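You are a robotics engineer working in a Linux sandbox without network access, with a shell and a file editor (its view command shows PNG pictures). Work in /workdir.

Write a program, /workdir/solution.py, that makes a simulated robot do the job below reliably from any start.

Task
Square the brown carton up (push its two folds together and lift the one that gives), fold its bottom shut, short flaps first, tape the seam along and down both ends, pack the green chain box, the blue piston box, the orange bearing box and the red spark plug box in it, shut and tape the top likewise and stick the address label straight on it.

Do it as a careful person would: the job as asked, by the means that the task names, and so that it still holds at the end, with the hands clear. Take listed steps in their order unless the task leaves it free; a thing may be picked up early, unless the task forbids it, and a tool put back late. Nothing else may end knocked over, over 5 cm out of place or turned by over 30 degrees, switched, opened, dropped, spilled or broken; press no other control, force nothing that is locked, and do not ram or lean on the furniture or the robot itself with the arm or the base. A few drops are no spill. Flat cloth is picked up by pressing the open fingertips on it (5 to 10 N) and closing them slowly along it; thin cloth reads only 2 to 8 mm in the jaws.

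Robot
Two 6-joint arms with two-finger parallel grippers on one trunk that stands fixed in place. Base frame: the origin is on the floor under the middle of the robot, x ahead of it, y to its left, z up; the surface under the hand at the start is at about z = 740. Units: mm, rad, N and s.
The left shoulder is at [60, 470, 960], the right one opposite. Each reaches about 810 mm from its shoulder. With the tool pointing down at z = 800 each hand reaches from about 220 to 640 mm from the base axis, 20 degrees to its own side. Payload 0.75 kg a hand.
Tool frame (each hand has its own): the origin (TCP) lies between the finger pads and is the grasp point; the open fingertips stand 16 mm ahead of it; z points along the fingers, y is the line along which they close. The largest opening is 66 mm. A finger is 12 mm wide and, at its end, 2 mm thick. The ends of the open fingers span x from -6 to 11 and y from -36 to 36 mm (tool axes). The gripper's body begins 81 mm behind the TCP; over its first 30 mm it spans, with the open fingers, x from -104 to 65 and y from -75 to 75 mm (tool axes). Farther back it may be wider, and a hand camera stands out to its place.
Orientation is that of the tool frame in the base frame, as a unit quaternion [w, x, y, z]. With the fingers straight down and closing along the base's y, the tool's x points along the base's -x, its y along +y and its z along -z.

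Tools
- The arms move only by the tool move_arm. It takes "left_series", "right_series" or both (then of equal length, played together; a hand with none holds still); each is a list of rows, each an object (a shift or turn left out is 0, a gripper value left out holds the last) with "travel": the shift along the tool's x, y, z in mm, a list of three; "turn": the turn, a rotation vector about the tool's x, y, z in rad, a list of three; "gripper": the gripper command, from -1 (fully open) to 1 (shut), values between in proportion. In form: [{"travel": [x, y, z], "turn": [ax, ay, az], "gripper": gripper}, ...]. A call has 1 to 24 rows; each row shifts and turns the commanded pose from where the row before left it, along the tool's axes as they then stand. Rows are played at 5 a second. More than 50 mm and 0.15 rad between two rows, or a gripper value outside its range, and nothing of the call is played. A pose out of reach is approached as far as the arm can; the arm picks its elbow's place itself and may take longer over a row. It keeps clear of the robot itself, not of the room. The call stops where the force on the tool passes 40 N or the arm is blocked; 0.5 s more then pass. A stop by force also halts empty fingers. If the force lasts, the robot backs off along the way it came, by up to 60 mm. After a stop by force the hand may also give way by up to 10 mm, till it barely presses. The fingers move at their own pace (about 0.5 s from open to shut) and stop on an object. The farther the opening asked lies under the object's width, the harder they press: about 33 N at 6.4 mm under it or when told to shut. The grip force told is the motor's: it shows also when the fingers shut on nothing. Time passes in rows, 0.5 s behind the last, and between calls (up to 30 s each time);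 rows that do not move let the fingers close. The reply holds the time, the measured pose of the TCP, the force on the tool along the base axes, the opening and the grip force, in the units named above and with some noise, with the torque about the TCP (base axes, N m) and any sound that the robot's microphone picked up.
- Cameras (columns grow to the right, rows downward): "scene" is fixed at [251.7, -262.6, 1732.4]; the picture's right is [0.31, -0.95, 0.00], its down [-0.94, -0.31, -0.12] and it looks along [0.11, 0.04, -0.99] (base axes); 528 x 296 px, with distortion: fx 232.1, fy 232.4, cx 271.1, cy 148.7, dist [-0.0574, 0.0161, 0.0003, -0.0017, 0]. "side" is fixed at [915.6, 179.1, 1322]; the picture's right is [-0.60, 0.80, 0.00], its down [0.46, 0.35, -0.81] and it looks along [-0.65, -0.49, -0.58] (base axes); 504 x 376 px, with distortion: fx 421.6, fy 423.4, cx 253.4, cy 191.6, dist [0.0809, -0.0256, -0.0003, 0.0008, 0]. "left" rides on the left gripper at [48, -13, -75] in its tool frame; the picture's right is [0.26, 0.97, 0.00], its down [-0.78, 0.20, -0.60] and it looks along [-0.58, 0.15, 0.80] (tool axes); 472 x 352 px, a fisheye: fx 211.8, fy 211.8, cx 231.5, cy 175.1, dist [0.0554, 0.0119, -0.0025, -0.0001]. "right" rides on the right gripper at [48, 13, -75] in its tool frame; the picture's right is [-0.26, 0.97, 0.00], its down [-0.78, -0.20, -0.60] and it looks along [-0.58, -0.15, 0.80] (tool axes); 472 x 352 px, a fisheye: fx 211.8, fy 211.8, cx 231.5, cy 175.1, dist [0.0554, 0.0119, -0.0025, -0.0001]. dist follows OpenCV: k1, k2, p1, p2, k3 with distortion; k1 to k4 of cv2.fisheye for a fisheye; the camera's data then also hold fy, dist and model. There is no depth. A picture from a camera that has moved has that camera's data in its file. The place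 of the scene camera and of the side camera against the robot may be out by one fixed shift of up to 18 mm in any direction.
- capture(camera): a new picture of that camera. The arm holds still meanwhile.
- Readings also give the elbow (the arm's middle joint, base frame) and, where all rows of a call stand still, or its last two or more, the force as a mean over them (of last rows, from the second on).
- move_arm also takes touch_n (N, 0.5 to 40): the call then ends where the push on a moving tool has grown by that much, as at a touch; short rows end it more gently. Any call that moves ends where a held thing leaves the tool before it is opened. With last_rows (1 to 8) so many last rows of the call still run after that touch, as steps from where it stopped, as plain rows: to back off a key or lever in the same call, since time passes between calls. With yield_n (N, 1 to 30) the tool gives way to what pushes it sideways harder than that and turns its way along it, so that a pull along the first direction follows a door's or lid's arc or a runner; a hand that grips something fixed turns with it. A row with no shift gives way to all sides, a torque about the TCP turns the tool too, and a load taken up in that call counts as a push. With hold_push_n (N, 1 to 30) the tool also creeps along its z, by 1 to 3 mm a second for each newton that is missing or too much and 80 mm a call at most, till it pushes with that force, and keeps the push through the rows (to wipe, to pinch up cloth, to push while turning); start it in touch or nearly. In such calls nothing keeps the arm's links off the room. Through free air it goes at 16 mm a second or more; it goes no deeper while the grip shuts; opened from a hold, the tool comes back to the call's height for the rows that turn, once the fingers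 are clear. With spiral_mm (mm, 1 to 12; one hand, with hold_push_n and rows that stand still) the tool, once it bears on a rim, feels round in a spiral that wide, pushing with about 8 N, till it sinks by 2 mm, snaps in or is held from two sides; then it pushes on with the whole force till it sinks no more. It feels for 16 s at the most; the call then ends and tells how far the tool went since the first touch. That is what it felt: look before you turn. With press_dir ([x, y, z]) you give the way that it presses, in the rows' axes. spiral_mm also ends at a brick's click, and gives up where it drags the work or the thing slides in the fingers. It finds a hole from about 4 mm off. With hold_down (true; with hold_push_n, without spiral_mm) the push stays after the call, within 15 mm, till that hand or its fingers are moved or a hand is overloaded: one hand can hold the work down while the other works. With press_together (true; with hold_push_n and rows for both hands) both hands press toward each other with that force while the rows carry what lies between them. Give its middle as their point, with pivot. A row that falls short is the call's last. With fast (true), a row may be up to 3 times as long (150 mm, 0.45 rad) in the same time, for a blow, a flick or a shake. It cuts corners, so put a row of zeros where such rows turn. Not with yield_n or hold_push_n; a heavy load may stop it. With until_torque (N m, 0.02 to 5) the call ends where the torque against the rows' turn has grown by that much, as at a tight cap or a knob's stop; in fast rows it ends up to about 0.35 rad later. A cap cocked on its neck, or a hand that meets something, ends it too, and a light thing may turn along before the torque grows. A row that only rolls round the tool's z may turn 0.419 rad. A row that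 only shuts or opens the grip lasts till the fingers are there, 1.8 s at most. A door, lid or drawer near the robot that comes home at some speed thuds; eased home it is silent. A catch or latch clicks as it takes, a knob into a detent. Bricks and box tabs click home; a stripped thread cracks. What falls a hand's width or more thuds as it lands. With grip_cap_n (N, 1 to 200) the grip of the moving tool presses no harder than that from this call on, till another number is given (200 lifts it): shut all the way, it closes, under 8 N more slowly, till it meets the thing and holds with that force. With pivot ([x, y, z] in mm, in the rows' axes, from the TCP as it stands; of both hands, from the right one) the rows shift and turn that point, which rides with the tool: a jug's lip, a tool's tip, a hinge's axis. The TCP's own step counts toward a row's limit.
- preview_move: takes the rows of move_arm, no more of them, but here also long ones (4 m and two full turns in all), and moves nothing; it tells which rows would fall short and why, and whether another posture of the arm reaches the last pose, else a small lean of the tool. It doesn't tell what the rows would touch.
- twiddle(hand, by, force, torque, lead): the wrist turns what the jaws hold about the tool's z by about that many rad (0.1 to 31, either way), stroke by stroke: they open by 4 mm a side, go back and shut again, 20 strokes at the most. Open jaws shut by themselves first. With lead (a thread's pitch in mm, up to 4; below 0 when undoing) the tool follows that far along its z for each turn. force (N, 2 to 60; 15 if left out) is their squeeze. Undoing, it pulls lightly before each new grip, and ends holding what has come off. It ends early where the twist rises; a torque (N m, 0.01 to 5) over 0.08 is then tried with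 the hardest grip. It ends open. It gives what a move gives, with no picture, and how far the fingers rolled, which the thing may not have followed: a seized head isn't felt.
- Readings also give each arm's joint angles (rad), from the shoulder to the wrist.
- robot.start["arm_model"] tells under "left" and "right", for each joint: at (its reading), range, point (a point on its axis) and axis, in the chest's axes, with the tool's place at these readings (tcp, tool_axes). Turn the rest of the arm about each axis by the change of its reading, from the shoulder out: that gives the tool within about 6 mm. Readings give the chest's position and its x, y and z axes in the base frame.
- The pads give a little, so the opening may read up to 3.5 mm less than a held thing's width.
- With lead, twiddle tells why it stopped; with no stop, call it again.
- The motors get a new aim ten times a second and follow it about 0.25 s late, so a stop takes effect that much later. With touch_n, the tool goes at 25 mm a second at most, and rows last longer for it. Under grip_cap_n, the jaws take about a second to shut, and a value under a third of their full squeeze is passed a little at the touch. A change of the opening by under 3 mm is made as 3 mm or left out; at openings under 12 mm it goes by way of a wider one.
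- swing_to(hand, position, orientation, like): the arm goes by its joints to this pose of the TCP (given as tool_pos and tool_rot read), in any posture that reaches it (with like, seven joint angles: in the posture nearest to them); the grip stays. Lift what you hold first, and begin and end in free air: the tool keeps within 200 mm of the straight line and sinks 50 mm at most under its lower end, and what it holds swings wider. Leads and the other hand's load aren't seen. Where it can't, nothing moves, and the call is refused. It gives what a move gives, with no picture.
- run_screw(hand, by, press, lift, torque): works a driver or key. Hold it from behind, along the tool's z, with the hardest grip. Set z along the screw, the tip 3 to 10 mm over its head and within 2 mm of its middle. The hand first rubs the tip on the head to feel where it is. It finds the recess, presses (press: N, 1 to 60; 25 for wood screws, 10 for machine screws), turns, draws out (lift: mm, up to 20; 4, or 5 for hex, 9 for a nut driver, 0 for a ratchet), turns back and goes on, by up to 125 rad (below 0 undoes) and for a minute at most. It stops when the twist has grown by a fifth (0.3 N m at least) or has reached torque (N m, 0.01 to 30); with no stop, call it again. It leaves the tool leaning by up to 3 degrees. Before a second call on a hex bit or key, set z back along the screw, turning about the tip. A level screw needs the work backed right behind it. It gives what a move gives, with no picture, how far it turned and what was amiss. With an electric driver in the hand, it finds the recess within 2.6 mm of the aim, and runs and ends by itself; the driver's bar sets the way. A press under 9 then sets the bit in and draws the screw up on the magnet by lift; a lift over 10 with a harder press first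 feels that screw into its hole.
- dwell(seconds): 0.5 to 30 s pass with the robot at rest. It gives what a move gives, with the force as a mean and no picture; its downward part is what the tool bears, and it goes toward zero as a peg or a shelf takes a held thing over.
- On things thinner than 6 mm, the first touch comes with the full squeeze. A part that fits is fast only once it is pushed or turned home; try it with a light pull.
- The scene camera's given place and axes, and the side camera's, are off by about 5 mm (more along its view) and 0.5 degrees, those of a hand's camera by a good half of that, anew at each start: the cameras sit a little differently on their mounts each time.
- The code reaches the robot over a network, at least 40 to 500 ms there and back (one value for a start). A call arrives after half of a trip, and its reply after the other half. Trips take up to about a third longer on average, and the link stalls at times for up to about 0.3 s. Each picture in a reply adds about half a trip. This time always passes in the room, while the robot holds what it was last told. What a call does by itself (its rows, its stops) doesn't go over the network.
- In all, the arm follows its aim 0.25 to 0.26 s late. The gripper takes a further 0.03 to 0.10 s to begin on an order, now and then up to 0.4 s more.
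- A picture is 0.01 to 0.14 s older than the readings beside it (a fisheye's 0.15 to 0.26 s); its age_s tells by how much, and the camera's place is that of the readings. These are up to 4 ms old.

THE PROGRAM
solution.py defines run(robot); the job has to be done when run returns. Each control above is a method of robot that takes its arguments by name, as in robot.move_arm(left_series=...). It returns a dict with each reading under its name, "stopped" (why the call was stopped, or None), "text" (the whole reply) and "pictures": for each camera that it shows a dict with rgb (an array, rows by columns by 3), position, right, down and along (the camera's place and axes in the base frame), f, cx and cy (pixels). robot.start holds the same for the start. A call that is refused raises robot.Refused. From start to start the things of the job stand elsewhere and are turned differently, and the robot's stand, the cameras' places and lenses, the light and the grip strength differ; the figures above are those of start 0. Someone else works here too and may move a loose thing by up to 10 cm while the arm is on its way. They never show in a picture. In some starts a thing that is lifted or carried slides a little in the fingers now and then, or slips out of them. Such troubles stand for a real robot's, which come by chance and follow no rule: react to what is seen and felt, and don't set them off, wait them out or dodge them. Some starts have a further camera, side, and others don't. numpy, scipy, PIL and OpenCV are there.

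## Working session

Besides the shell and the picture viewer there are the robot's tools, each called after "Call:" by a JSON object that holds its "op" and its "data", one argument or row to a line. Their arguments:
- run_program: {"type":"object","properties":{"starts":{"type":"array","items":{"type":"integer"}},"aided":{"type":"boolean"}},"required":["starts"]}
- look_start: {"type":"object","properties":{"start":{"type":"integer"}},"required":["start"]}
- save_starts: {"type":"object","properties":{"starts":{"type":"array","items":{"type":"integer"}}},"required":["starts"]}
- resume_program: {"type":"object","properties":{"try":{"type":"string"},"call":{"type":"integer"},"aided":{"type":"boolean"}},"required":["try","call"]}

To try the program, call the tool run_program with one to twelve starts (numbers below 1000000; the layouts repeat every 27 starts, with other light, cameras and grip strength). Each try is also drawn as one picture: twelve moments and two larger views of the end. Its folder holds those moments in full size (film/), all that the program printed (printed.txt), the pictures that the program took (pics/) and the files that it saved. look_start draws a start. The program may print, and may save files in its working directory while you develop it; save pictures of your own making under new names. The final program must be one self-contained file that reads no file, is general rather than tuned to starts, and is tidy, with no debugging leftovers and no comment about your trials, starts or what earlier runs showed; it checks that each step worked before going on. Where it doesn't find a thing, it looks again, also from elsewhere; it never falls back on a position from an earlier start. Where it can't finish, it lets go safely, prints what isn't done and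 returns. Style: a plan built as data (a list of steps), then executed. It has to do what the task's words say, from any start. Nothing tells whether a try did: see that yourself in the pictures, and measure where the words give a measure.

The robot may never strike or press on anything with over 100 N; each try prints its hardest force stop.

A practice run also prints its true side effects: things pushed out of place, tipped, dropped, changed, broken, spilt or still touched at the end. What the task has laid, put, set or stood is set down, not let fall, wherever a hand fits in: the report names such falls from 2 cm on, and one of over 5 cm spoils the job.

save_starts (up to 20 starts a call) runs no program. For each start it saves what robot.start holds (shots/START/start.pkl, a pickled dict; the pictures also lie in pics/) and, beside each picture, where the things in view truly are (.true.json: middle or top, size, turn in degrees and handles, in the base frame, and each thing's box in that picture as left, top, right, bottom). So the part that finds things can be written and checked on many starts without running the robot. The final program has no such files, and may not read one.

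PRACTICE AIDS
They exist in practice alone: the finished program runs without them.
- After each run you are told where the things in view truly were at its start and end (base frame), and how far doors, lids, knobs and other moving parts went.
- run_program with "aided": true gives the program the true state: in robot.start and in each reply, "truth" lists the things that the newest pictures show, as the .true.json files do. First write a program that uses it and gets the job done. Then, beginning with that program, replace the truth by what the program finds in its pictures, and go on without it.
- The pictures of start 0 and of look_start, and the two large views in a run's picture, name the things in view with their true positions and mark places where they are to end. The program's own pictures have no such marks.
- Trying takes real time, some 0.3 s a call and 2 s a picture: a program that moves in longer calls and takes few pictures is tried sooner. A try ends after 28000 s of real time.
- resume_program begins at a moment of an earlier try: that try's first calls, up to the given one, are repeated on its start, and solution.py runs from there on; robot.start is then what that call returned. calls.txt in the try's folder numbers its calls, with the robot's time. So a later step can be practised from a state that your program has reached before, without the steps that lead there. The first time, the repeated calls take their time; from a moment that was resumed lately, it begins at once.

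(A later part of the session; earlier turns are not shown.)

```bash
cd /workdir; ls; ls dev dev/src; wc -l dev/src/*.py dev/*.py
```

```text
dev
pics
runs
shots
solution.py
start0
v
dev:
__pycache__
bot.py
c48.pkl
cal.pkl
cal.py
dry.py
exp_flip.py
give.py
harness.py
ident.py
ident2.py
l
lay.py
lib.py
off.py
ref.pkl
ref.py
s
src
survey_test.py
t1.py
t2.py
t3.py
truecam.pkl
truecam.py
util.py
vis.py

dev/src:
1_geometry.py
2_arm.py
3_view.py
4_things.py
  161 dev/src/1_geometry.py
  221 dev/src/2_arm.py
  290 dev/src/3_view.py
  114 dev/src/4_things.py
  154 dev/bot.py
   12 dev/cal.py
   32 dev/dry.py
   20 dev/exp_flip.py
    8 dev/give.py
   33 dev/harness.py
   41 dev/ident.py
   29 dev/ident2.py
   15 dev/lay.py
  168 dev/lib.py
   18 dev/off.py
   20 dev/ref.py
   19 dev/survey_test.py
   15 dev/t1.py
   17 dev/t2.py
   25 dev/t3.py
   50 dev/truecam.py
   32 dev/util.py
   33 dev/vis.py
 1527 total
```

```bash
cd /workdir; cat dev/src/1_geometry.py dev/src/2_arm.py
```

```text
"""Makes up a flat carton, packs four boxes in it, tapes it shut and labels it.

Units are mm and N. Angles are in degrees, except joint angles, which are in rad.
A pose is a 4 x 4 matrix in the base frame; a solid is a (pose, half sizes) pair.
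"""
from collections import namedtuple
from dataclasses import dataclass, field, replace
from itertools import combinations, product

import cv2
import numpy as np
from scipy.optimize import least_squares
from scipy.spatial.transform import Rotation

X, Y, Z = np.eye(3)
NONE = np.zeros(3)
TABLE = 740.0


class Trouble(Exception):
    """Something did not turn out as intended."""


# ---------------------------------------------------------------- geometry

def sin(a):
    return np.sin(np.radians(a))


def cos(a):
    return np.cos(np.radians(a))


def wrap(a, period=360):
    return (a + period / 2) % period - period / 2


def norm(v):
    return np.linalg.norm(v, axis=-1)


def unit(v):
    v = np.asarray(v, float)
    return v / (norm(v)[..., None] + 1e-12)


def cross(a, b):
    return np.array([a[1] * b[2] - a[2] * b[1], a[2] * b[0] - a[0] * b[2], a[0] * b[1] - a[1] * b[0]])


def heading(a):
    return np.array([cos(a), sin(a), 0.0])


def bearing(v):
    return np.degrees(np.arctan2(v[1], v[0]))


def rx(a):
    c, s = cos(a), sin(a)
    return np.array([[1, 0, 0], [0, c, -s], [0, s, c]])


def ry(a):
    c, s = cos(a), sin(a)
    return np.array([[c, 0, s], [0, 1, 0], [-s, 0, c]])


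def rz(a):
    c, s = cos(a), sin(a)
    return np.array([[c, -s, 0], [s, c, 0], [0, 0, 1]])


def rotvec(R):
    return Rotation.from_matrix(R).as_rotvec()


def pose(p=NONE, R=np.eye(3)):
    T = np.eye(4)
    T[:3, :3], T[:3, 3] = R, p
    return T


def nudge(v):
    """The pose of a small shift and a rotation vector."""
    return pose(v[:3], Rotation.from_rotvec(v[3:]).as_matrix())


def inverse(T):
    return pose(-T[:3, :3].T @ T[:3, 3], T[:3, :3].T)


def apply(T, points):
    return np.asarray(points, float) @ T[:3, :3].T + T[:3, 3]


def shift(T, d):
    return pose(T[:3, 3] + d, T[:3, :3])


def about(point, R):
    return pose(point, R) @ pose(-np.asarray(point, float))


def between(A, B, k):
    turn = Rotation.from_rotvec(rotvec(A[:3, :3].T @ B[:3, :3]) * k).as_matrix()
    return pose(A[:3, 3] * (1 - k) + B[:3, 3] * k, A[:3, :3] @ turn)


def apart(A, B):
    """How far two poses lie apart, in mm and in rad."""
    return norm(A[:3, 3] - B[:3, 3]), np.arccos(np.clip((np.sum(A[:3, :3] * B[:3, :3]) - 1) / 2, -1, 1))


def axes(z, x=None, y=None):
    """The orientation with this z axis, and its x or y axis as near as can be to the one given."""
    z = unit(z)
    x = np.asarray(cross(y, z) if x is None else x, float)
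    x = unit(x - z * (x @ z))
    return np.column_stack([x, cross(z, x), z])


def leaning(toward, tilt):
    """Where the fingers point when the hand leans from the vertical toward a level direction."""
    return -toward * sin(tilt) - Z * cos(tilt)


def tip(point, z, x=None, y=None):
    """The tool pose that has the fingertips at a point."""
    R = axes(z, x, y)
    return pose(np.asarray(point, float) - 16 * R[:, 2], R)


def solid(T, low, high):
    low, high = np.array(low, float), np.array(high, float)
    return T @ pose((low + high) / 2), np.abs(high - low) / 2


def gaps(balls, solids):
    """The least distance from each ball (x, y, z, radius) to any of the solids."""
    least = np.full(balls.shape[:-1], 999.0)
    for T, half in solids:
        out = np.abs((balls[..., :3] - T[:3, 3]) @ T[:3, :3]) - half
        least = np.minimum(least, norm(np.maximum(out, 0)) + np.minimum(out.max(-1), 0))
    return least - balls[..., 3]


def moved(T, balls):
    return np.column_stack([apply(T, balls[:, :3]), balls[:, 3]])


def filling(solids, step=30):
    """Balls that roughly fill the solids."""
    balls = []
    for T, half in solids:
        r = min(max(half.min(), 6), step)
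        lines = [np.linspace(r - h, h - r, 2 + int(2 * (h - r) / step)) if h > r + 1 else [0] for h in half]
        balls += [(*apply(T, p), r) for p in product(*lines)]
    return np.array(balls)


# ---------------------------------------------------------------- the arms

LOW = np.array([-3.054, -1.815, 0.035, -3.054, 0.10, -3.054])
HIGH = np.array([3.054, 1.2217, 3.1067, 3.054, 2.199, 3.054])
FLANGE = np.array([[0, 0, 1.0], [0, 1, 0], [-1, 0, 0]])
UPPER_ARM, FOREARM, HAND = np.array([60, 0, 300.0]), 300.0, 200.0
STICKING = np.array([5.0, 11.5, 10.0, 4.0, 2.5, 5.0]) / 1000  # rad by which a moving joint trails
GIVE = np.array([13.0, 4.0, 3.7, 12.0, 4.5, 12.0]) / 1e6  # rad per N mm
OPEN = 66.0

# The hand as balls in the tool frame; a finger's y is counted from its pad.
FINGER = np.array([(x, r, z, r) for z, r, xs in ((12, 3, (-1, 6)), (0, 4, (-3, 9)), (-16, 6, (-4, 12)),
                                                 (-38, 9, (-5, 16)), (-60, 12, (-6, 20))) for x in xs], float)
PALM = np.array([(x, y, -93, 13) for x in (-17, 17) for y in (-62, -31, 0, 31, 62)]
                + [(46, 0, -82, 19), (-82, 0, -110, 24), (-50, 0, -120, 24),
                   (0, 0, -130, 38), (0, 0, -165, 36), (0, 0, -200, 36)], float)
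TIPS = 2 * len(FINGER)

Aim = namedtuple("Aim", "pose push", defaults=[NONE])
Load = namedtuple("Load", "balls weight centre nose", defaults=[np.zeros((0, 4)), 0.0, NONE, NONE])


class Arm:
    """One arm's kinematics and state. Joint angles are true ones: the reading plus the zero error."""

    def __init__(self, name, start):
        self.name = name
        self.side = 1 if name == "right" else -1
        self.shoulder = np.array([60, -470 * self.side, 960.0])
        self.zero = np.zeros(6)
        self.load = Load()
        self.read(start)
        self.opening = self.width
        self.mount = inverse(self.told) @ camera_pose(start["pictures"][name])
        self.blind = np.zeros(np.shape(start["pictures"][name]["rgb"])[:2], bool)
        self.table_tones = NONE
        self.restart()

    def read(self, reply):
        w, *v = reply[self.name + "_tool_rot"]
        self.told = pose(reply[self.name + "_tool_pos"], Rotation.from_quat([*v, w]).as_matrix())
        self.reading = np.delete(np.array(reply[self.name + "_joint angles"], float), 2)
        self.width = reply[self.name + "_grip_width"]

    def restart(self):
        """Takes the measured pose as the commanded one, as the robot does after a stop."""
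        self.command, self.order, self.aim = self.told, self.reading, self.reading + self.zero
        self.sense, self.push = np.zeros(6), NONE

    @property
    def goal(self):
        return self.forward(self.aim)

    @property
    def at(self):
        return self.forward(self.reading + self.zero)

    @property
    def miss(self):
        """By how much the tool is off its goal."""
        return self.at[:3, 3] - self.goal[:3, 3]

    def chain(self, q):
        """The tool's pose, and a point on and the direction of each joint's axis."""
        s, a = self.side, np.degrees(q)
        waist = rz(s * a[0])
        elbow = self.shoulder + waist @ ry(a[1]) @ UPPER_ARM
        forearm = waist @ ry(a[1] + a[2] - 90)
        wrist = elbow + FOREARM * forearm[:, 0]
        rolled = forearm @ rx(s * a[3])
        hand = rolled @ ry(a[4]) @ rx(s * a[5])
        points = [self.shoulder, self.shoulder, elbow, wrist, wrist, wrist]
        directions = [s * Z, waist[:, 1], waist[:, 1], s * forearm[:, 0], rolled[:, 1], s * hand[:, 0]]
        return pose(wrist + HAND * hand[:, 0], hand @ FLANGE), points, directions

    def forward(self, q):
        return self.chain(q)[0]

    def solve(self, T):
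        """The joint angles for a tool pose, elbow up and wrist bent down; None if there are none."""
        w = T[:3, 3] - HAND * T[:3, 2] - self.shoulder
        d, upper, s = norm(w), norm(UPPER_ARM), self.side
        if not 120 < d < upper + FOREARM - 2:
            return None
        waist, rise = np.arctan2(w[1], w[0]), np.arcsin(w[2] / d)
        up = rise + np.arccos((upper ** 2 + d * d - FOREARM ** 2) / (2 * upper * d))
        fore = rise - np.arccos((FOREARM ** 2 + d * d - upper ** 2) / (2 * FOREARM * d))
        lift = np.arctan2(UPPER_ARM[2], UPPER_ARM[0]) - up
        M = (rz(np.degrees(waist)) @ ry(-np.degrees(fore))).T @ T[:3, :3] @ FLANGE.T
        q = np.array([s * waist, lift, np.pi / 2 - lift - fore, s * np.arctan2(M[1, 0], -M[2, 0]),
                      np.arccos(np.clip(M[0, 0], -1, 1)), s * np.arctan2(M[0, 1], M[0, 2])])
        return q if self.slack(q) > 0 else None

    def slack(self, q):
        """How far the joints are from their ends, in rad."""
        return min((q - self.zero - LOW).min(), (HIGH - q + self.zero).min())

    def order_for(self, q, sense, push):
        """What the soft joints must be told so that they rest at q, sag, friction and push allowed for."""
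        r = q - self.zero
        T, points, directions = self.chain(r)
        R, load = T[:3, :3], self.load
        upper, fore, hand = points[2] - points[1], points[3] - points[2], 100 * R[:, 2] - 12 * R[:, 0]
        weights = [NONE, 44 * upper + 44 * fore + 33 * hand, 30 * (fore + hand), 70 * hand, 56 * hand, 60 * hand]
        force = push + load.weight * Z
        torque = cross(R @ load.nose, push) + cross(R @ load.centre, load.weight * Z)
        sag = [cross(a, w)[2] / 1e6 for a, w in zip(directions, weights)]
        strain = [a @ (cross(T[:3, 3] - p, force) + torque) for p, a in zip(points, directions)]
        return r + sag + STICKING * sense + GIVE * strain

    def balls(self, q, opening=None, load=None):
        """The arm as balls: the fingers first, then the rest of the hand, the links and the load."""
        T, points, _ = self.chain(q)
        finger = FINGER + [0, (self.opening if opening is None else opening) / 2, 0, 0]
        links = [(*(a + (b - a) * k), 30) for a, b, ks in ((points[3], points[2], np.linspace(0.15, 1, 6)),
                                                           (points[2], points[1], (0.2, 0.4, 0.6))) for k in ks]
        hand = np.vstack([finger, finger * [1, -1, 1, 1], PALM])
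        return np.vstack([moved(T, hand), links, moved(T, (load or self.load).balls)])


def clearance(a, b):
    """The least distance between two sets of balls."""
    return (norm(a[:, None, :3] - b[None, :, :3]) - a[:, None, 3] - b[None, :, 3]).min()


def as_aims(way):
    way = way if isinstance(way, list) else [way]
    return [a if isinstance(a, Aim) else Aim(a) for a in way]


def subdivide(ways, step, turn):
    """Cuts the arms' ways, which are of equal length, into equally many short steps."""
    fine = {arm: way[:1] for arm, way in ways.items()}
    for i in range(1, len(next(iter(ways.values())))):
        legs = {arm: way[i - 1:i + 1] for arm, way in ways.items()}
        rows = max(max(*np.divide(apart(a.pose, b.pose), (step, turn)), norm(a.push - b.push) / 4, 1)
                   for a, b in legs.values())
        rows = int(np.ceil(rows - 1e-6))
        for arm, (a, b) in legs.items():
            fine[arm] += [Aim(between(a.pose, b.pose, k), a.push + (b.push - a.push) * k)
                          for k in np.arange(1, rows + 1) / rows]
    return fine


class Rig:
    """Moves the two arms and takes pictures."""

    def __init__(self, robot):
        self.robot = robot
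        self.left, self.right = self.arms = Arm("left", robot.start), Arm("right", robot.start)
        self.sounds = []

    def other(self, arm):
        return self.left if arm is self.right else self.right

    def take(self, reply):
        for arm in self.arms:
            arm.read(reply)
        for line in reply["text"].splitlines():
            if "heard:" in line:
                self.sounds += line.split("heard:")[1].replace(",", " ").split()
        return reply

    def play(self, paths, grips=None, settle=1):
        """Takes the arms through lists of (joint angles, push); grips are openings in mm."""
        grips, tracks = grips or {}, {}
        length = max([len(path) for path in paths.values()], default=0) + settle
        for arm in (a for a in self.arms if a in paths or a in grips):
            path = paths.get(arm) or [(arm.aim, arm.push)]
            q, sense = arm.aim, arm.sense
            tracks[arm] = [(q, sense, arm.push, arm.order, arm.command)]
            for following, push in path + path[-1:] * (length - len(path)):
                q, sense = following, np.clip(sense + (following - q) / 0.002, -1, 1)
                order = arm.order_for(q, sense, push)
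                tracks[arm].append((q, sense, push, order, arm.forward(order)))
            arm.opening = grips.get(arm, arm.opening)
        i = 0
        while i < length:
            if any(np.greater(apart(t[i][4], t[i + 1][4]), (48, 0.145)).any() for t in tracks.values()):
                for arm, track in tracks.items():
                    middle = [(a + b) / 2 for a, b in zip(track[i][:4], track[i + 1][:4])]
                    track.insert(i + 1, (*middle, arm.forward(middle[3])))
                length += 1
            else:
                i += 1
        for first in range(0, length, 24):
            self.send({arm: track[first:first + 25] for arm, track in tracks.items()}, grips)

    def send(self, tracks, grips):
        series = {}
        for arm, track in tracks.items():
            grip = {"gripper": float(1 - 2 * grips[arm] / OPEN)} if arm in grips else {}
            steps = [inverse(a[4]) @ b[4] for a, b in zip(track, track[1:])]
            series[arm.name + "_series"] = [
                {"travel": d[:3, 3].tolist(), "turn": rotvec(d[:3, :3]).tolist(), **grip} for d in steps]
        reply = self.take(self.robot.move_arm(**series))
        for arm, track in tracks.items():
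            arm.aim, arm.sense, arm.push, arm.order, arm.command = track[-1]
        if reply["stopped"] or "out of reach" in reply["text"]:
            for arm in tracks:
                arm.restart()
            raise Trouble("a move ended early (%s)" % (reply["stopped"] or "out of reach"))

    def move(self, ways, grips=None, step=12, turn=0.11, settle=1):
        """Takes the tools along straight lines through poses, or through aims that also push."""
        ways = {arm: [Aim(arm.goal, arm.push)] + as_aims(way) for arm, way in ways.items()}
        paths = {arm: [(arm.solve(a.pose), a.push) for a in way[1:]]
                 for arm, way in subdivide(ways, step, turn).items()}
        for arm, path in paths.items():
            qs = [arm.aim] + [q for q, _ in path]
            if any(q is None for q in qs) or np.abs(np.diff(qs, axis=0)).max() > 1:
                raise Trouble("the %s arm cannot follow its way" % arm.name)
        self.play(paths, grips, settle)

    def grip(self, grips):
        self.play({}, grips, settle=2)

    def look(self, arm):
        return View(self.robot.capture(camera=arm.name)["pictures"][arm.name], arm, self.other(arm))
```

```bash
cd /workdir; cat dev/src/3_view.py dev/src/4_things.py
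```

```text
# ---------------------------------------------------------------- pictures

def camera_pose(picture):
    R = np.column_stack([picture["right"], picture["down"], picture["along"]])
    return pose(picture["position"], Rotation.from_matrix(R).as_matrix())


def sample(image, pixels):
    """The image's values at any array of pixel places; zero outside it."""
    flat = np.asarray(pixels, np.float32).reshape(-1, 2)
    padded = np.pad(flat, ((0, -len(flat) % 512), (0, 0))).reshape(-1, 512, 2)
    values = cv2.remap(image, padded, None, cv2.INTER_LINEAR).reshape(padded.shape[0] * 512, -1)
    return values[:len(flat)].reshape(pixels.shape[:-1] + image.shape[2:])


def disc(radius):
    return cv2.getStructuringElement(cv2.MORPH_ELLIPSE, (2 * radius + 1, 2 * radius + 1))


def ramp(value, zero, one):
    return np.clip((value - zero) / (one - zero), 0, 1)


def level_grid(x, y, z, step):
    """The points of a level plane, x along the rows and y along the columns."""
    xs, ys = np.arange(*x, step), np.arange(*y, step)
    return np.stack(np.broadcast_arrays(xs[:, None], ys[None, :], float(z)), -1)


# What a pixel looks like, from the logs of its red and blue shares and its brightness against the table's.
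LOOKS = {
    "foreign": lambda r, b, v: ramp(np.hypot(r, b), 0.05, 0.25),
    "green": lambda r, b, v: ramp(r, -0.24, -0.4) * ramp(b, 0.33, 0.24),
    "blue": lambda r, b, v: ramp(r, -0.26, -0.4) * ramp(b, 0.34, 0.46),
    "orange": lambda r, b, v: ramp(b, -0.04, -0.2),
    "red": lambda r, b, v: ramp(r, 0.1, 0.6) * ramp(b, -0.05, 0.08),
    "white": lambda r, b, v: ramp(np.hypot(r + 0.21, b - 0.3), 0.2, 0.1) * ramp(v, -0.2, 0.4),
    "grey": lambda r, b, v: ramp(np.hypot(r + 0.23, b - 0.35), 0.22, 0.12) * ramp(v, 0.15, -0.15),
    "ink": lambda r, b, v: ramp(cv2.morphologyEx(v, cv2.MORPH_BLACKHAT, disc(5)), 0.08, 0.5)
    * ramp(cv2.dilate(np.hypot(r, b), disc(4)), 0.3, 0.18),
    "shade": lambda r, b, v: 3 * np.dstack([r, b, v]),
}


class View:
    """A picture from a hand's fisheye camera. Its pose follows the arm's calibration."""

    def __init__(self, picture, arm, other):
        self.arm, self.reading = arm, arm.reading
        self.focal = np.array([picture["f"], picture["fy"]])
        self.centre = np.array([picture["cx"], picture["cy"]])
        self.lens = np.array(picture["dist"])
        logs = np.log(cv2.GaussianBlur(np.asarray(picture["rgb"], np.float32), (0, 0), 0.7) + 8)
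        self.tones = np.dstack([logs[..., 0] - logs[..., 1], logs[..., 2] - logs[..., 1], logs.mean(2)])
        self.hiding = other.balls(other.reading + other.zero)
        self.known = {}
        self.update()

    def update(self):
        """Works out the camera's pose, and which pixels show the room rather than the robot."""
        self.pose = self.arm.forward(self.reading + self.arm.zero) @ self.arm.mount
        self.eye = self.pose[:3, 3]
        free = np.pad(~self.arm.blind[3:-3, 3:-3], 3).astype(np.uint8)
        for ball in self.hiding:
            radius = (ball[3] + 6) / norm(ball[:3] - self.eye) * self.focal[0]
            cv2.circle(free, tuple(int(c) for c in self.project(ball[:3]).clip(-999, 999)), int(radius), 0, -1)
        self.free = free * np.uint8(255)

    def looks(self, kind):
            channels = [np.ascontiguousarray(c) for c in np.moveaxis(self.tones - self.arm.table_tones, 2, 0)]
            self.known[kind] = LOOKS[kind](*channels).astype(np.float32)
        return self.known[kind]

    def shows(self, pixels):
        return sample(self.free, pixels) == 255

    def project(self, points):
        Q = (points - self.eye) @ self.pose[:3, :3]
        r = np.hypot(Q[..., 0], Q[..., 1]) + 1e-9
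        angle = np.minimum(np.arctan2(r, Q[..., 2]), 1.9)
        return Q[..., :2] * (angle * self.stretch(angle) / r)[..., None] * self.focal + self.centre

    def stretch(self, angle):
        k, a = self.lens, angle * angle
        return 1 + a * (k[0] + a * (k[1] + a * (k[2] + a * k[3])))

    def rays(self, pixels):
        """The directions of pixels, in the camera's frame."""
        m = (pixels - self.centre) / self.focal
        angle = r = norm(m) + 1e-9
        for _ in range(12):
            angle = r / self.stretch(angle)
        return np.concatenate([m * (np.sin(angle) / r)[..., None], np.cos(angle)[..., None]], -1)


def learn_camera(arm, views):
    """Learns which pixels the open hand covers, and the table's colour as this camera gives it."""
    views = [view for view in views if view.arm is arm]
    dark = [(view.tones[..., 2] < 4.55) & (norm(view.tones[..., :2]) < 0.25) for view in views]
    hand = cv2.morphologyEx(np.all(dark, 0).astype(np.uint8), cv2.MORPH_CLOSE, disc(4))
    arm.blind = cv2.dilate(cv2.morphologyEx(hand, cv2.MORPH_OPEN, disc(1)), disc(3)) > 0
    tones = []
    for view in views:
        view.update()
        pixels = view.project(level_grid((370, 560), (-600, 300), TABLE, 8))
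        tones.append(sample(view.tones, pixels)[view.shows(pixels)])
    arm.table_tones = np.median(np.vstack(tones), 0)


def from_above(views, kinds, grid):
    """How much each point of a grid looks like each kind; near views count most, unseen points not at all."""
    totals, weights = dict.fromkeys(kinds, 0), 0.01
    for view in views:
        pixels = view.project(grid)
        weight = view.shows(pixels) * (300 / norm(grid - view.eye)) ** 5
        weights = weights + weight
        for kind in totals:
            totals[kind] = totals[kind] + weight * sample(view.looks(kind), pixels)
    return {kind: (total / weights).astype(np.float32) for kind, total in totals.items()}


def spot(views, zones, height, x, y, turns, step=2.5, taken=()):
    """Where on the table a pattern fits best, and how well. A zone is (kind, weight, x range, y range)."""
    size = int(max(np.hypot(np.abs(xs).max(), np.abs(ys).max()) for _, _, xs, ys in zones) / step) + 1
    border = np.array([-size, size]) * step
    grid = level_grid(x + border, y + border, TABLE + height, step)
    maps = from_above(views, [zone[0] for zone in zones], grid)
    grid = grid[size:-size, size:-size]
    barred = gaps(np.dstack([grid, np.zeros(grid.shape[:2])]), taken) < 5
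    offsets = level_grid(border + [0, step / 2], border + [0, step / 2], 0, step)
    best = -np.inf, None
    for turn in turns:
        local, kernels = offsets @ rz(turn), dict.fromkeys(maps, 0)
        for kind, weight, *ranges in zones:
            inside = np.prod([ramp(np.minimum(local[..., i] - low, high - local[..., i]), -step / 2, step / 2)
                              for i, (low, high) in enumerate(ranges)], 0)
            kernels[kind] = kernels[kind] + weight * inside / inside.sum()
        score = sum(cv2.filter2D(maps[kind], -1, kernel.astype(np.float32)) for kind, kernel in kernels.items())
        score = score[size:-size, size:-size] - 9 * barred
        if score.max() > best[0]:
            best = score.max(), pose(grid.reshape(-1, 3)[score.argmax()] - height * Z, rz(turn))
    return best


def edges(solids, step=6):
    """Points along the edges of the solids, and the edges' directions. Card has no thickness here."""
    points, directions = [], []
    for T, half in solids:
        half = np.where(half < 2.5, 0, half)
        for axis in np.flatnonzero(half):
            along, count = np.eye(3)[axis], int(2 * half[axis] / step) + 1
            line = np.outer(np.linspace(-1, 1, count + 2)[1:-1] * half[axis], along)
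            for corner in {tuple(half * signs * (1 - along) + 0.0) for signs in product((-1, 1), repeat=3)}:
                points.append(apply(T, line + corner))
                directions.append(np.tile(T[:3, axis], (count, 1)))
    points, directions = np.vstack(points), np.vstack(directions)
    first = np.unique(np.round(points / 3), axis=0, return_index=True)[1]
    return points[first], directions[first]


def hidden(points, eye, solids):
    """Which points cannot be seen from the eye for the solids."""
    covered = np.zeros(len(points), bool)
    for T, half in solids:
        half, start = np.maximum(half - 2, 0.01), apply(inverse(T), points)
        way = unit(apply(inverse(T), eye) - start) + 1e-9
        a, b = (-half - start) / way, (half - start) / way
        covered |= np.minimum(np.maximum(a, b).min(1), norm(points - eye)) > np.maximum(np.minimum(a, b).max(1), 4)
    return covered


class Outline:
    """The edges of something as the views should show them, to be tried at small shifts and turns."""

    def __init__(self, views, kind, lines, solids):
        self.kind, self.parts = kind, []
        points, directions = lines
        self.middle = points.mean(0)
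        for view in views:
            pixels = view.project(points)
            seen = ~hidden(points, view.eye, solids) & view.shows(pixels)
            if seen.any():
                along = view.project(points[seen] + directions[seen]) - pixels[seen]
                self.parts.append((view, points[seen], unit(along)[:, ::-1] * [-1, 1], norm(along)))
        self.length = sum(part[3].sum() for part in self.parts)

    def placing(self, x, y, turn):
        return shift(about(self.middle, rz(turn)), (x, y, 0))

    def contrast(self, trials, blur):
        """The mean contrast across the edges, from 0 to 1, for rows of (x, y, turn)."""
        total = np.zeros(len(trials))
        c, s = cos(trials[:, 2:]), sin(trials[:, 2:])
        for view, points, across, weights in self.parts:
            x, y, z = (points - self.middle).T
            pixels = view.project(self.middle + np.dstack(np.broadcast_arrays(
                c * x - s * y + trials[:, :1], s * x + c * y + trials[:, 1:2], z)))
            image = cv2.GaussianBlur(view.looks(self.kind), (0, 0), 0.6 * blur)
            step = sample(image, pixels + blur * across) - sample(image, pixels - blur * across)
            step = norm(step) if step.ndim == 3 else np.abs(step)
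            total += (step / (step + 0.3) * view.shows(pixels)) @ weights
        return total / (self.length + 1)

    def fit(self, reach, turn):
        """The shift and turn, within these, that lay the edges best on the pictures, and the contrast there."""
        best, spread = np.zeros(3), np.array([reach, reach, turn], float)
        pattern = np.array(list(product(np.linspace(-1, 1, 7), repeat=3)))
        while spread[0] > 1:
            trials = best + pattern * spread
            best = trials[self.contrast(trials, np.clip(spread[0] / 4, 1, 3)).argmax()]
            spread *= 0.45
        return self.placing(*best), self.contrast(best[None], 1.2)[0]


# ---------------------------------------------------------------- calibration

SPREAD = np.r_[np.radians([1.0, 0.8, 1.0, 2.5, 1.8, 2.5]), [2] * 3, [0.005] * 3]


def landmarks(view):
    """Striking spots of a view as seen from above: their places on the table, rays and descriptors."""
    grid = level_grid((150, 850), (-700, 560), TABLE + 12, 1.5)
    pixels = view.project(grid)
    usable = view.shows(pixels) & (norm(grid - view.eye) < 560)
    grey = cv2.GaussianBlur(sample(view.tones, pixels)[..., 2], (0, 0), 0.5)
    grey = np.clip(grey * 110 - 360, 0, 255).astype(np.uint8)
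    sift = cv2.SIFT_create(contrastThreshold=0.012, edgeThreshold=8)
    found = sift.detect(grey, cv2.erode(usable.astype(np.uint8), disc(4)))
    upright = {k.pt: cv2.KeyPoint(*k.pt, k.size, 0, k.response, k.octave) for k in found if k.size < 24}
    if len(upright) < 3:
        return None
    spots, descriptors = sift.compute(grey, list(upright.values()))
    places = sample(grid.astype(np.float32), np.array([k.pt for k in spots]))
    return places, view.rays(view.project(places)), descriptors


class Calibration:
    """Finds the joints' zero errors and the cameras' mounts that make the rays to the same spots meet."""

    def __init__(self, arms, views):
        self.arms, self.views, self.mounts = arms, views, [arm.mount for arm in arms]
        self.errors = np.zeros(2 * len(SPREAD))
        marks, pairs = [landmarks(view) for view in views], []
        for i, j in combinations([i for i, mark in enumerate(marks) if mark], 2):
            (p, a, d), (q, b, e) = marks[i], marks[j]
            unlike = np.sqrt(np.maximum((d * d).sum(1)[:, None] + (e * e).sum(1) - 2 * d @ e.T, 0))
            unlike[norm(p[:, None] - q) > 90] = 500
            pairs += [(i, a[m], j, b[n]) for m, n in enumerate(unlike.argmin(1))
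                      if unlike[m, n] < min(0.75 * np.partition(unlike[m], 1)[1], 300) and unlike[:, n].argmin() == m]
        if len(pairs) < 60:
            raise Trouble("the pictures of the table have too little in common")
        self.pairs = [np.array(column) for column in zip(*pairs)]

    def meet(self, errors):
        """For each pair of rays: by how much they miss each other, where they meet, and their parallax."""
        for arm, mount, part in zip(self.arms, self.mounts, np.split(errors, 2)):
            arm.zero, arm.mount = (part * SPREAD)[:6], mount @ nudge((part * SPREAD)[6:])
        poses = np.array([view.arm.forward(view.reading + view.arm.zero) @ view.arm.mount for view in self.views])
        slopes, feet = [], []
        for numbers, rays in (self.pairs[:2], self.pairs[2:]):
            way = np.einsum("nab,nb->na", poses[numbers, :3, :3], rays)
            slopes.append(way / way[:, 2:])
            feet.append(poses[numbers, :3, 3] + slopes[-1] * (TABLE - poses[numbers, 2:3, 3]))
        parallax, gap = slopes[0] - slopes[1], feet[1] - feet[0]
        rise = (gap * parallax).sum(1) / ((parallax ** 2).sum(1) + 1e-4)
        return np.cross(unit(parallax), gap)[:, 2], feet[0] + slopes[0] * rise[:, None], norm(parallax)

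    def refine(self, scales, tops=()):
        """Spots that lie on one of the tops, which are solids, must also come out at its height."""
        for scale in scales:
            miss, points, lever = self.meet(self.errors)
            level, trust = np.full(len(miss), TABLE + 15), np.full(len(miss), scale / 60)
            for T, half in tops:
                on = (np.abs(apply(inverse(T), points) - half * Z) < [half[0], half[1], 6 * scale]).all(1)
                level[on], trust[on] = T[2, 3] + half[2], 0.7
            astray = (points[:, 2] - points[:, 2].clip(TABLE, TABLE + 80)) * lever
            weight = 1 / (1 + (miss ** 2 + astray ** 2) / (2 * scale) ** 2) / scale

            def residuals(errors):
                miss, points, lever = self.meet(errors)
                return np.r_[miss * weight, (points[:, 2] - level) * lever * weight * trust, errors]
            self.errors = least_squares(residuals, self.errors, max_nfev=6).x
        miss = self.meet(self.errors)[0]
        for view in self.views:
            view.update()
        if np.mean(np.abs(miss) < 3) < 0.45:
            raise Trouble("the pictures of the table do not agree")


# ---------------------------------------------------------------- the things on the table

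ANYWHERE = (190, 700), (-660, 380)


@dataclass(eq=False)
class Thing:
    """A rigid thing. Its frame lies on what it stands on; parts are pairs of opposite corners."""
    name: str
    parts: list
    zones: list
    height: float
    turns: np.ndarray
    least: float
    edged: str = None
    pose: np.ndarray = None

    def solids(self, T=None):
        return [solid(self.pose if T is None else T, *part) for part in self.parts]

    def lines(self, T):
        return edges(self.solids(T)[:1], 4)

    def find(self, views, area=ANYWHERE, taken=()):
        """Looks for the thing in the views; keeps its pose and returns True if they show it."""
        score, T = spot(views, self.zones, self.height, *area, self.turns, taken=taken)
        self.score=score
        if score < self.least:
            return False
        if self.edged:
            T = Outline(views, self.edged, self.lines(T), self.solids(T) + list(taken)).fit(6, 6)[0] @ T
        self.pose = T
        return True

    @property
    def place(self):
        return self.pose[:3, 3]

    @property
    def turn(self):
        return bearing(self.pose[:3, 0])


def rim(kind, weight, x, y, gap, width):
    """Four zones round a rectangle with half sizes x and y."""
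    near, far = np.array([x, y]) + gap, np.array([x, y]) + gap + width
    return [(kind, weight / 4, (near[0], far[0]), (-y, y)), (kind, weight / 4, (-far[0], -near[0]), (-y, y)),
            (kind, weight / 4, (-x, x), (near[1], far[1])), (kind, weight / 4, (-x, x), (-far[1], -near[1]))]


def small_box(name, length, width, height):
    x, y, colour = length / 2, width / 2, name.split()[0]
    zones = [(colour, 1.5, (-x, x), (-y, y)), ("foreign", 1, (-x, x), (-y, y)), ("grey", -1, (-x, x), (-y, y)),
             *rim(colour, -2, x, y, 6, 12), *rim("foreign", -1, x, y, 1, 10)]
    turns = np.arange(0, 90 if length == width else 180, 6)
    return Thing(name, [((-x, -y, 0), (x, y, height))], zones, height, turns, 0.75, "foreign")


class Gun(Thing):
    """The tape gun on its side: x runs from the handle to the roller."""

    def lines(self, T):
        angles = np.arange(0, 360, 8)
        hub = apply(T, [(35.3, 8.5, 58) + 32 * heading(a) for a in angles])
        points, directions = edges(self.solids(T)[:1], 4)
        return np.vstack([points, hub]), np.vstack([directions, [heading(a + 90) @ T[:3, :3].T for a in angles]])


def tape_gun():
    parts = [((-153, -28, 14), (-34, -8, 44)), ((-14, -41, 0), (85, 58, 58)), ((85, -62, 2), (153, -15, 56))]
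    zones = [("red", 1, (-150, -38), (-28, -8)), ("red", -0.5, (-150, -45), (-48, -36)),
             ("red", -0.5, (-150, -45), (0, 12)), ("red", 1, (10, 60), (-16, 33)),
             ("orange", 0.3, (72, 88), (-12, 28)), ("orange", 0.3, (15, 55), (46, 60))]
    return Gun("tape gun", parts, zones, 52, np.arange(-60, 61, 4), 1.1, "red")


def address_label():
    """The label on its feeder: x runs from the overhanging end to the far end."""
    parts = [((-57, -38, 74.9), (57, 38, 75.1)), ((-33, -60, 0), (85, 60, 74))]
    zones = [("white", 1, (-57, 57), (-38, 38)), ("white", -0.5, (-80, -60), (-38, 38)),
             ("grey", 0.35, (-28, 80), (42, 58)), ("grey", 0.35, (-28, 80), (-58, -42)),
             ("grey", 0.3, (61, 82), (-40, 40))]
    return Thing("address label", parts, zones, 75, np.arange(-60, 61, 4), 0.9, "white")


def flat_carton():
    """x runs from the fold that stays down to the one that gives; the bottom flaps are on the -y side."""
    zones = [("ink", 0.5, (37, 43), (52, 118)), ("ink", 0.5, (37, 43), (-118, -52)),
             ("ink", 0.15, (-95, 235), (47, 53)), ("ink", 0.15, (-95, 235), (-53, -47)),
             ("ink", 1, (62, 218), (-18, 0)), ("ink", -1, (-90, 28), (-40, 40)),
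             ("ink", -0.5, (52, 230), (60, 112)), ("ink", -0.5, (52, 230), (-112, -60)),
             ("foreign", -0.5, (-95, 235), (-115, 115))]
    return Thing("flat carton", [((-100, -120, 0), (240, 120, 12.5))], zones, 11, np.arange(-180, 180, 3), 0.25)


class Poster(Thing):
    """The leaflet that leans back behind the work place; its frame is at its foot."""

    def solids(self, T=None):
        return [solid(self.pose @ pose(R=ry(18)), (0, -212, 0), (100, 212, 290))]


def poster():
    zones = [("white", 1, (0, 25), (-205, 205)), ("white", -1, (-25, 0), (-205, 205)),
             ("white", -0.3, (0, 20), (220, 260)), ("white", -0.3, (0, 20), (-260, -220))]
    return Poster("leaflet", [], zones, 4, np.arange(-24, 25, 3), 0.25)


def table_edge(views):
    grid = level_grid((150, 460), (-560, 240), TABLE, 3)
    foreign = np.median(from_above(views, ["foreign"], grid)["foreign"], 1)
    return grid[np.argmax(np.cumsum(foreign - 0.5)), 0, 0]
```

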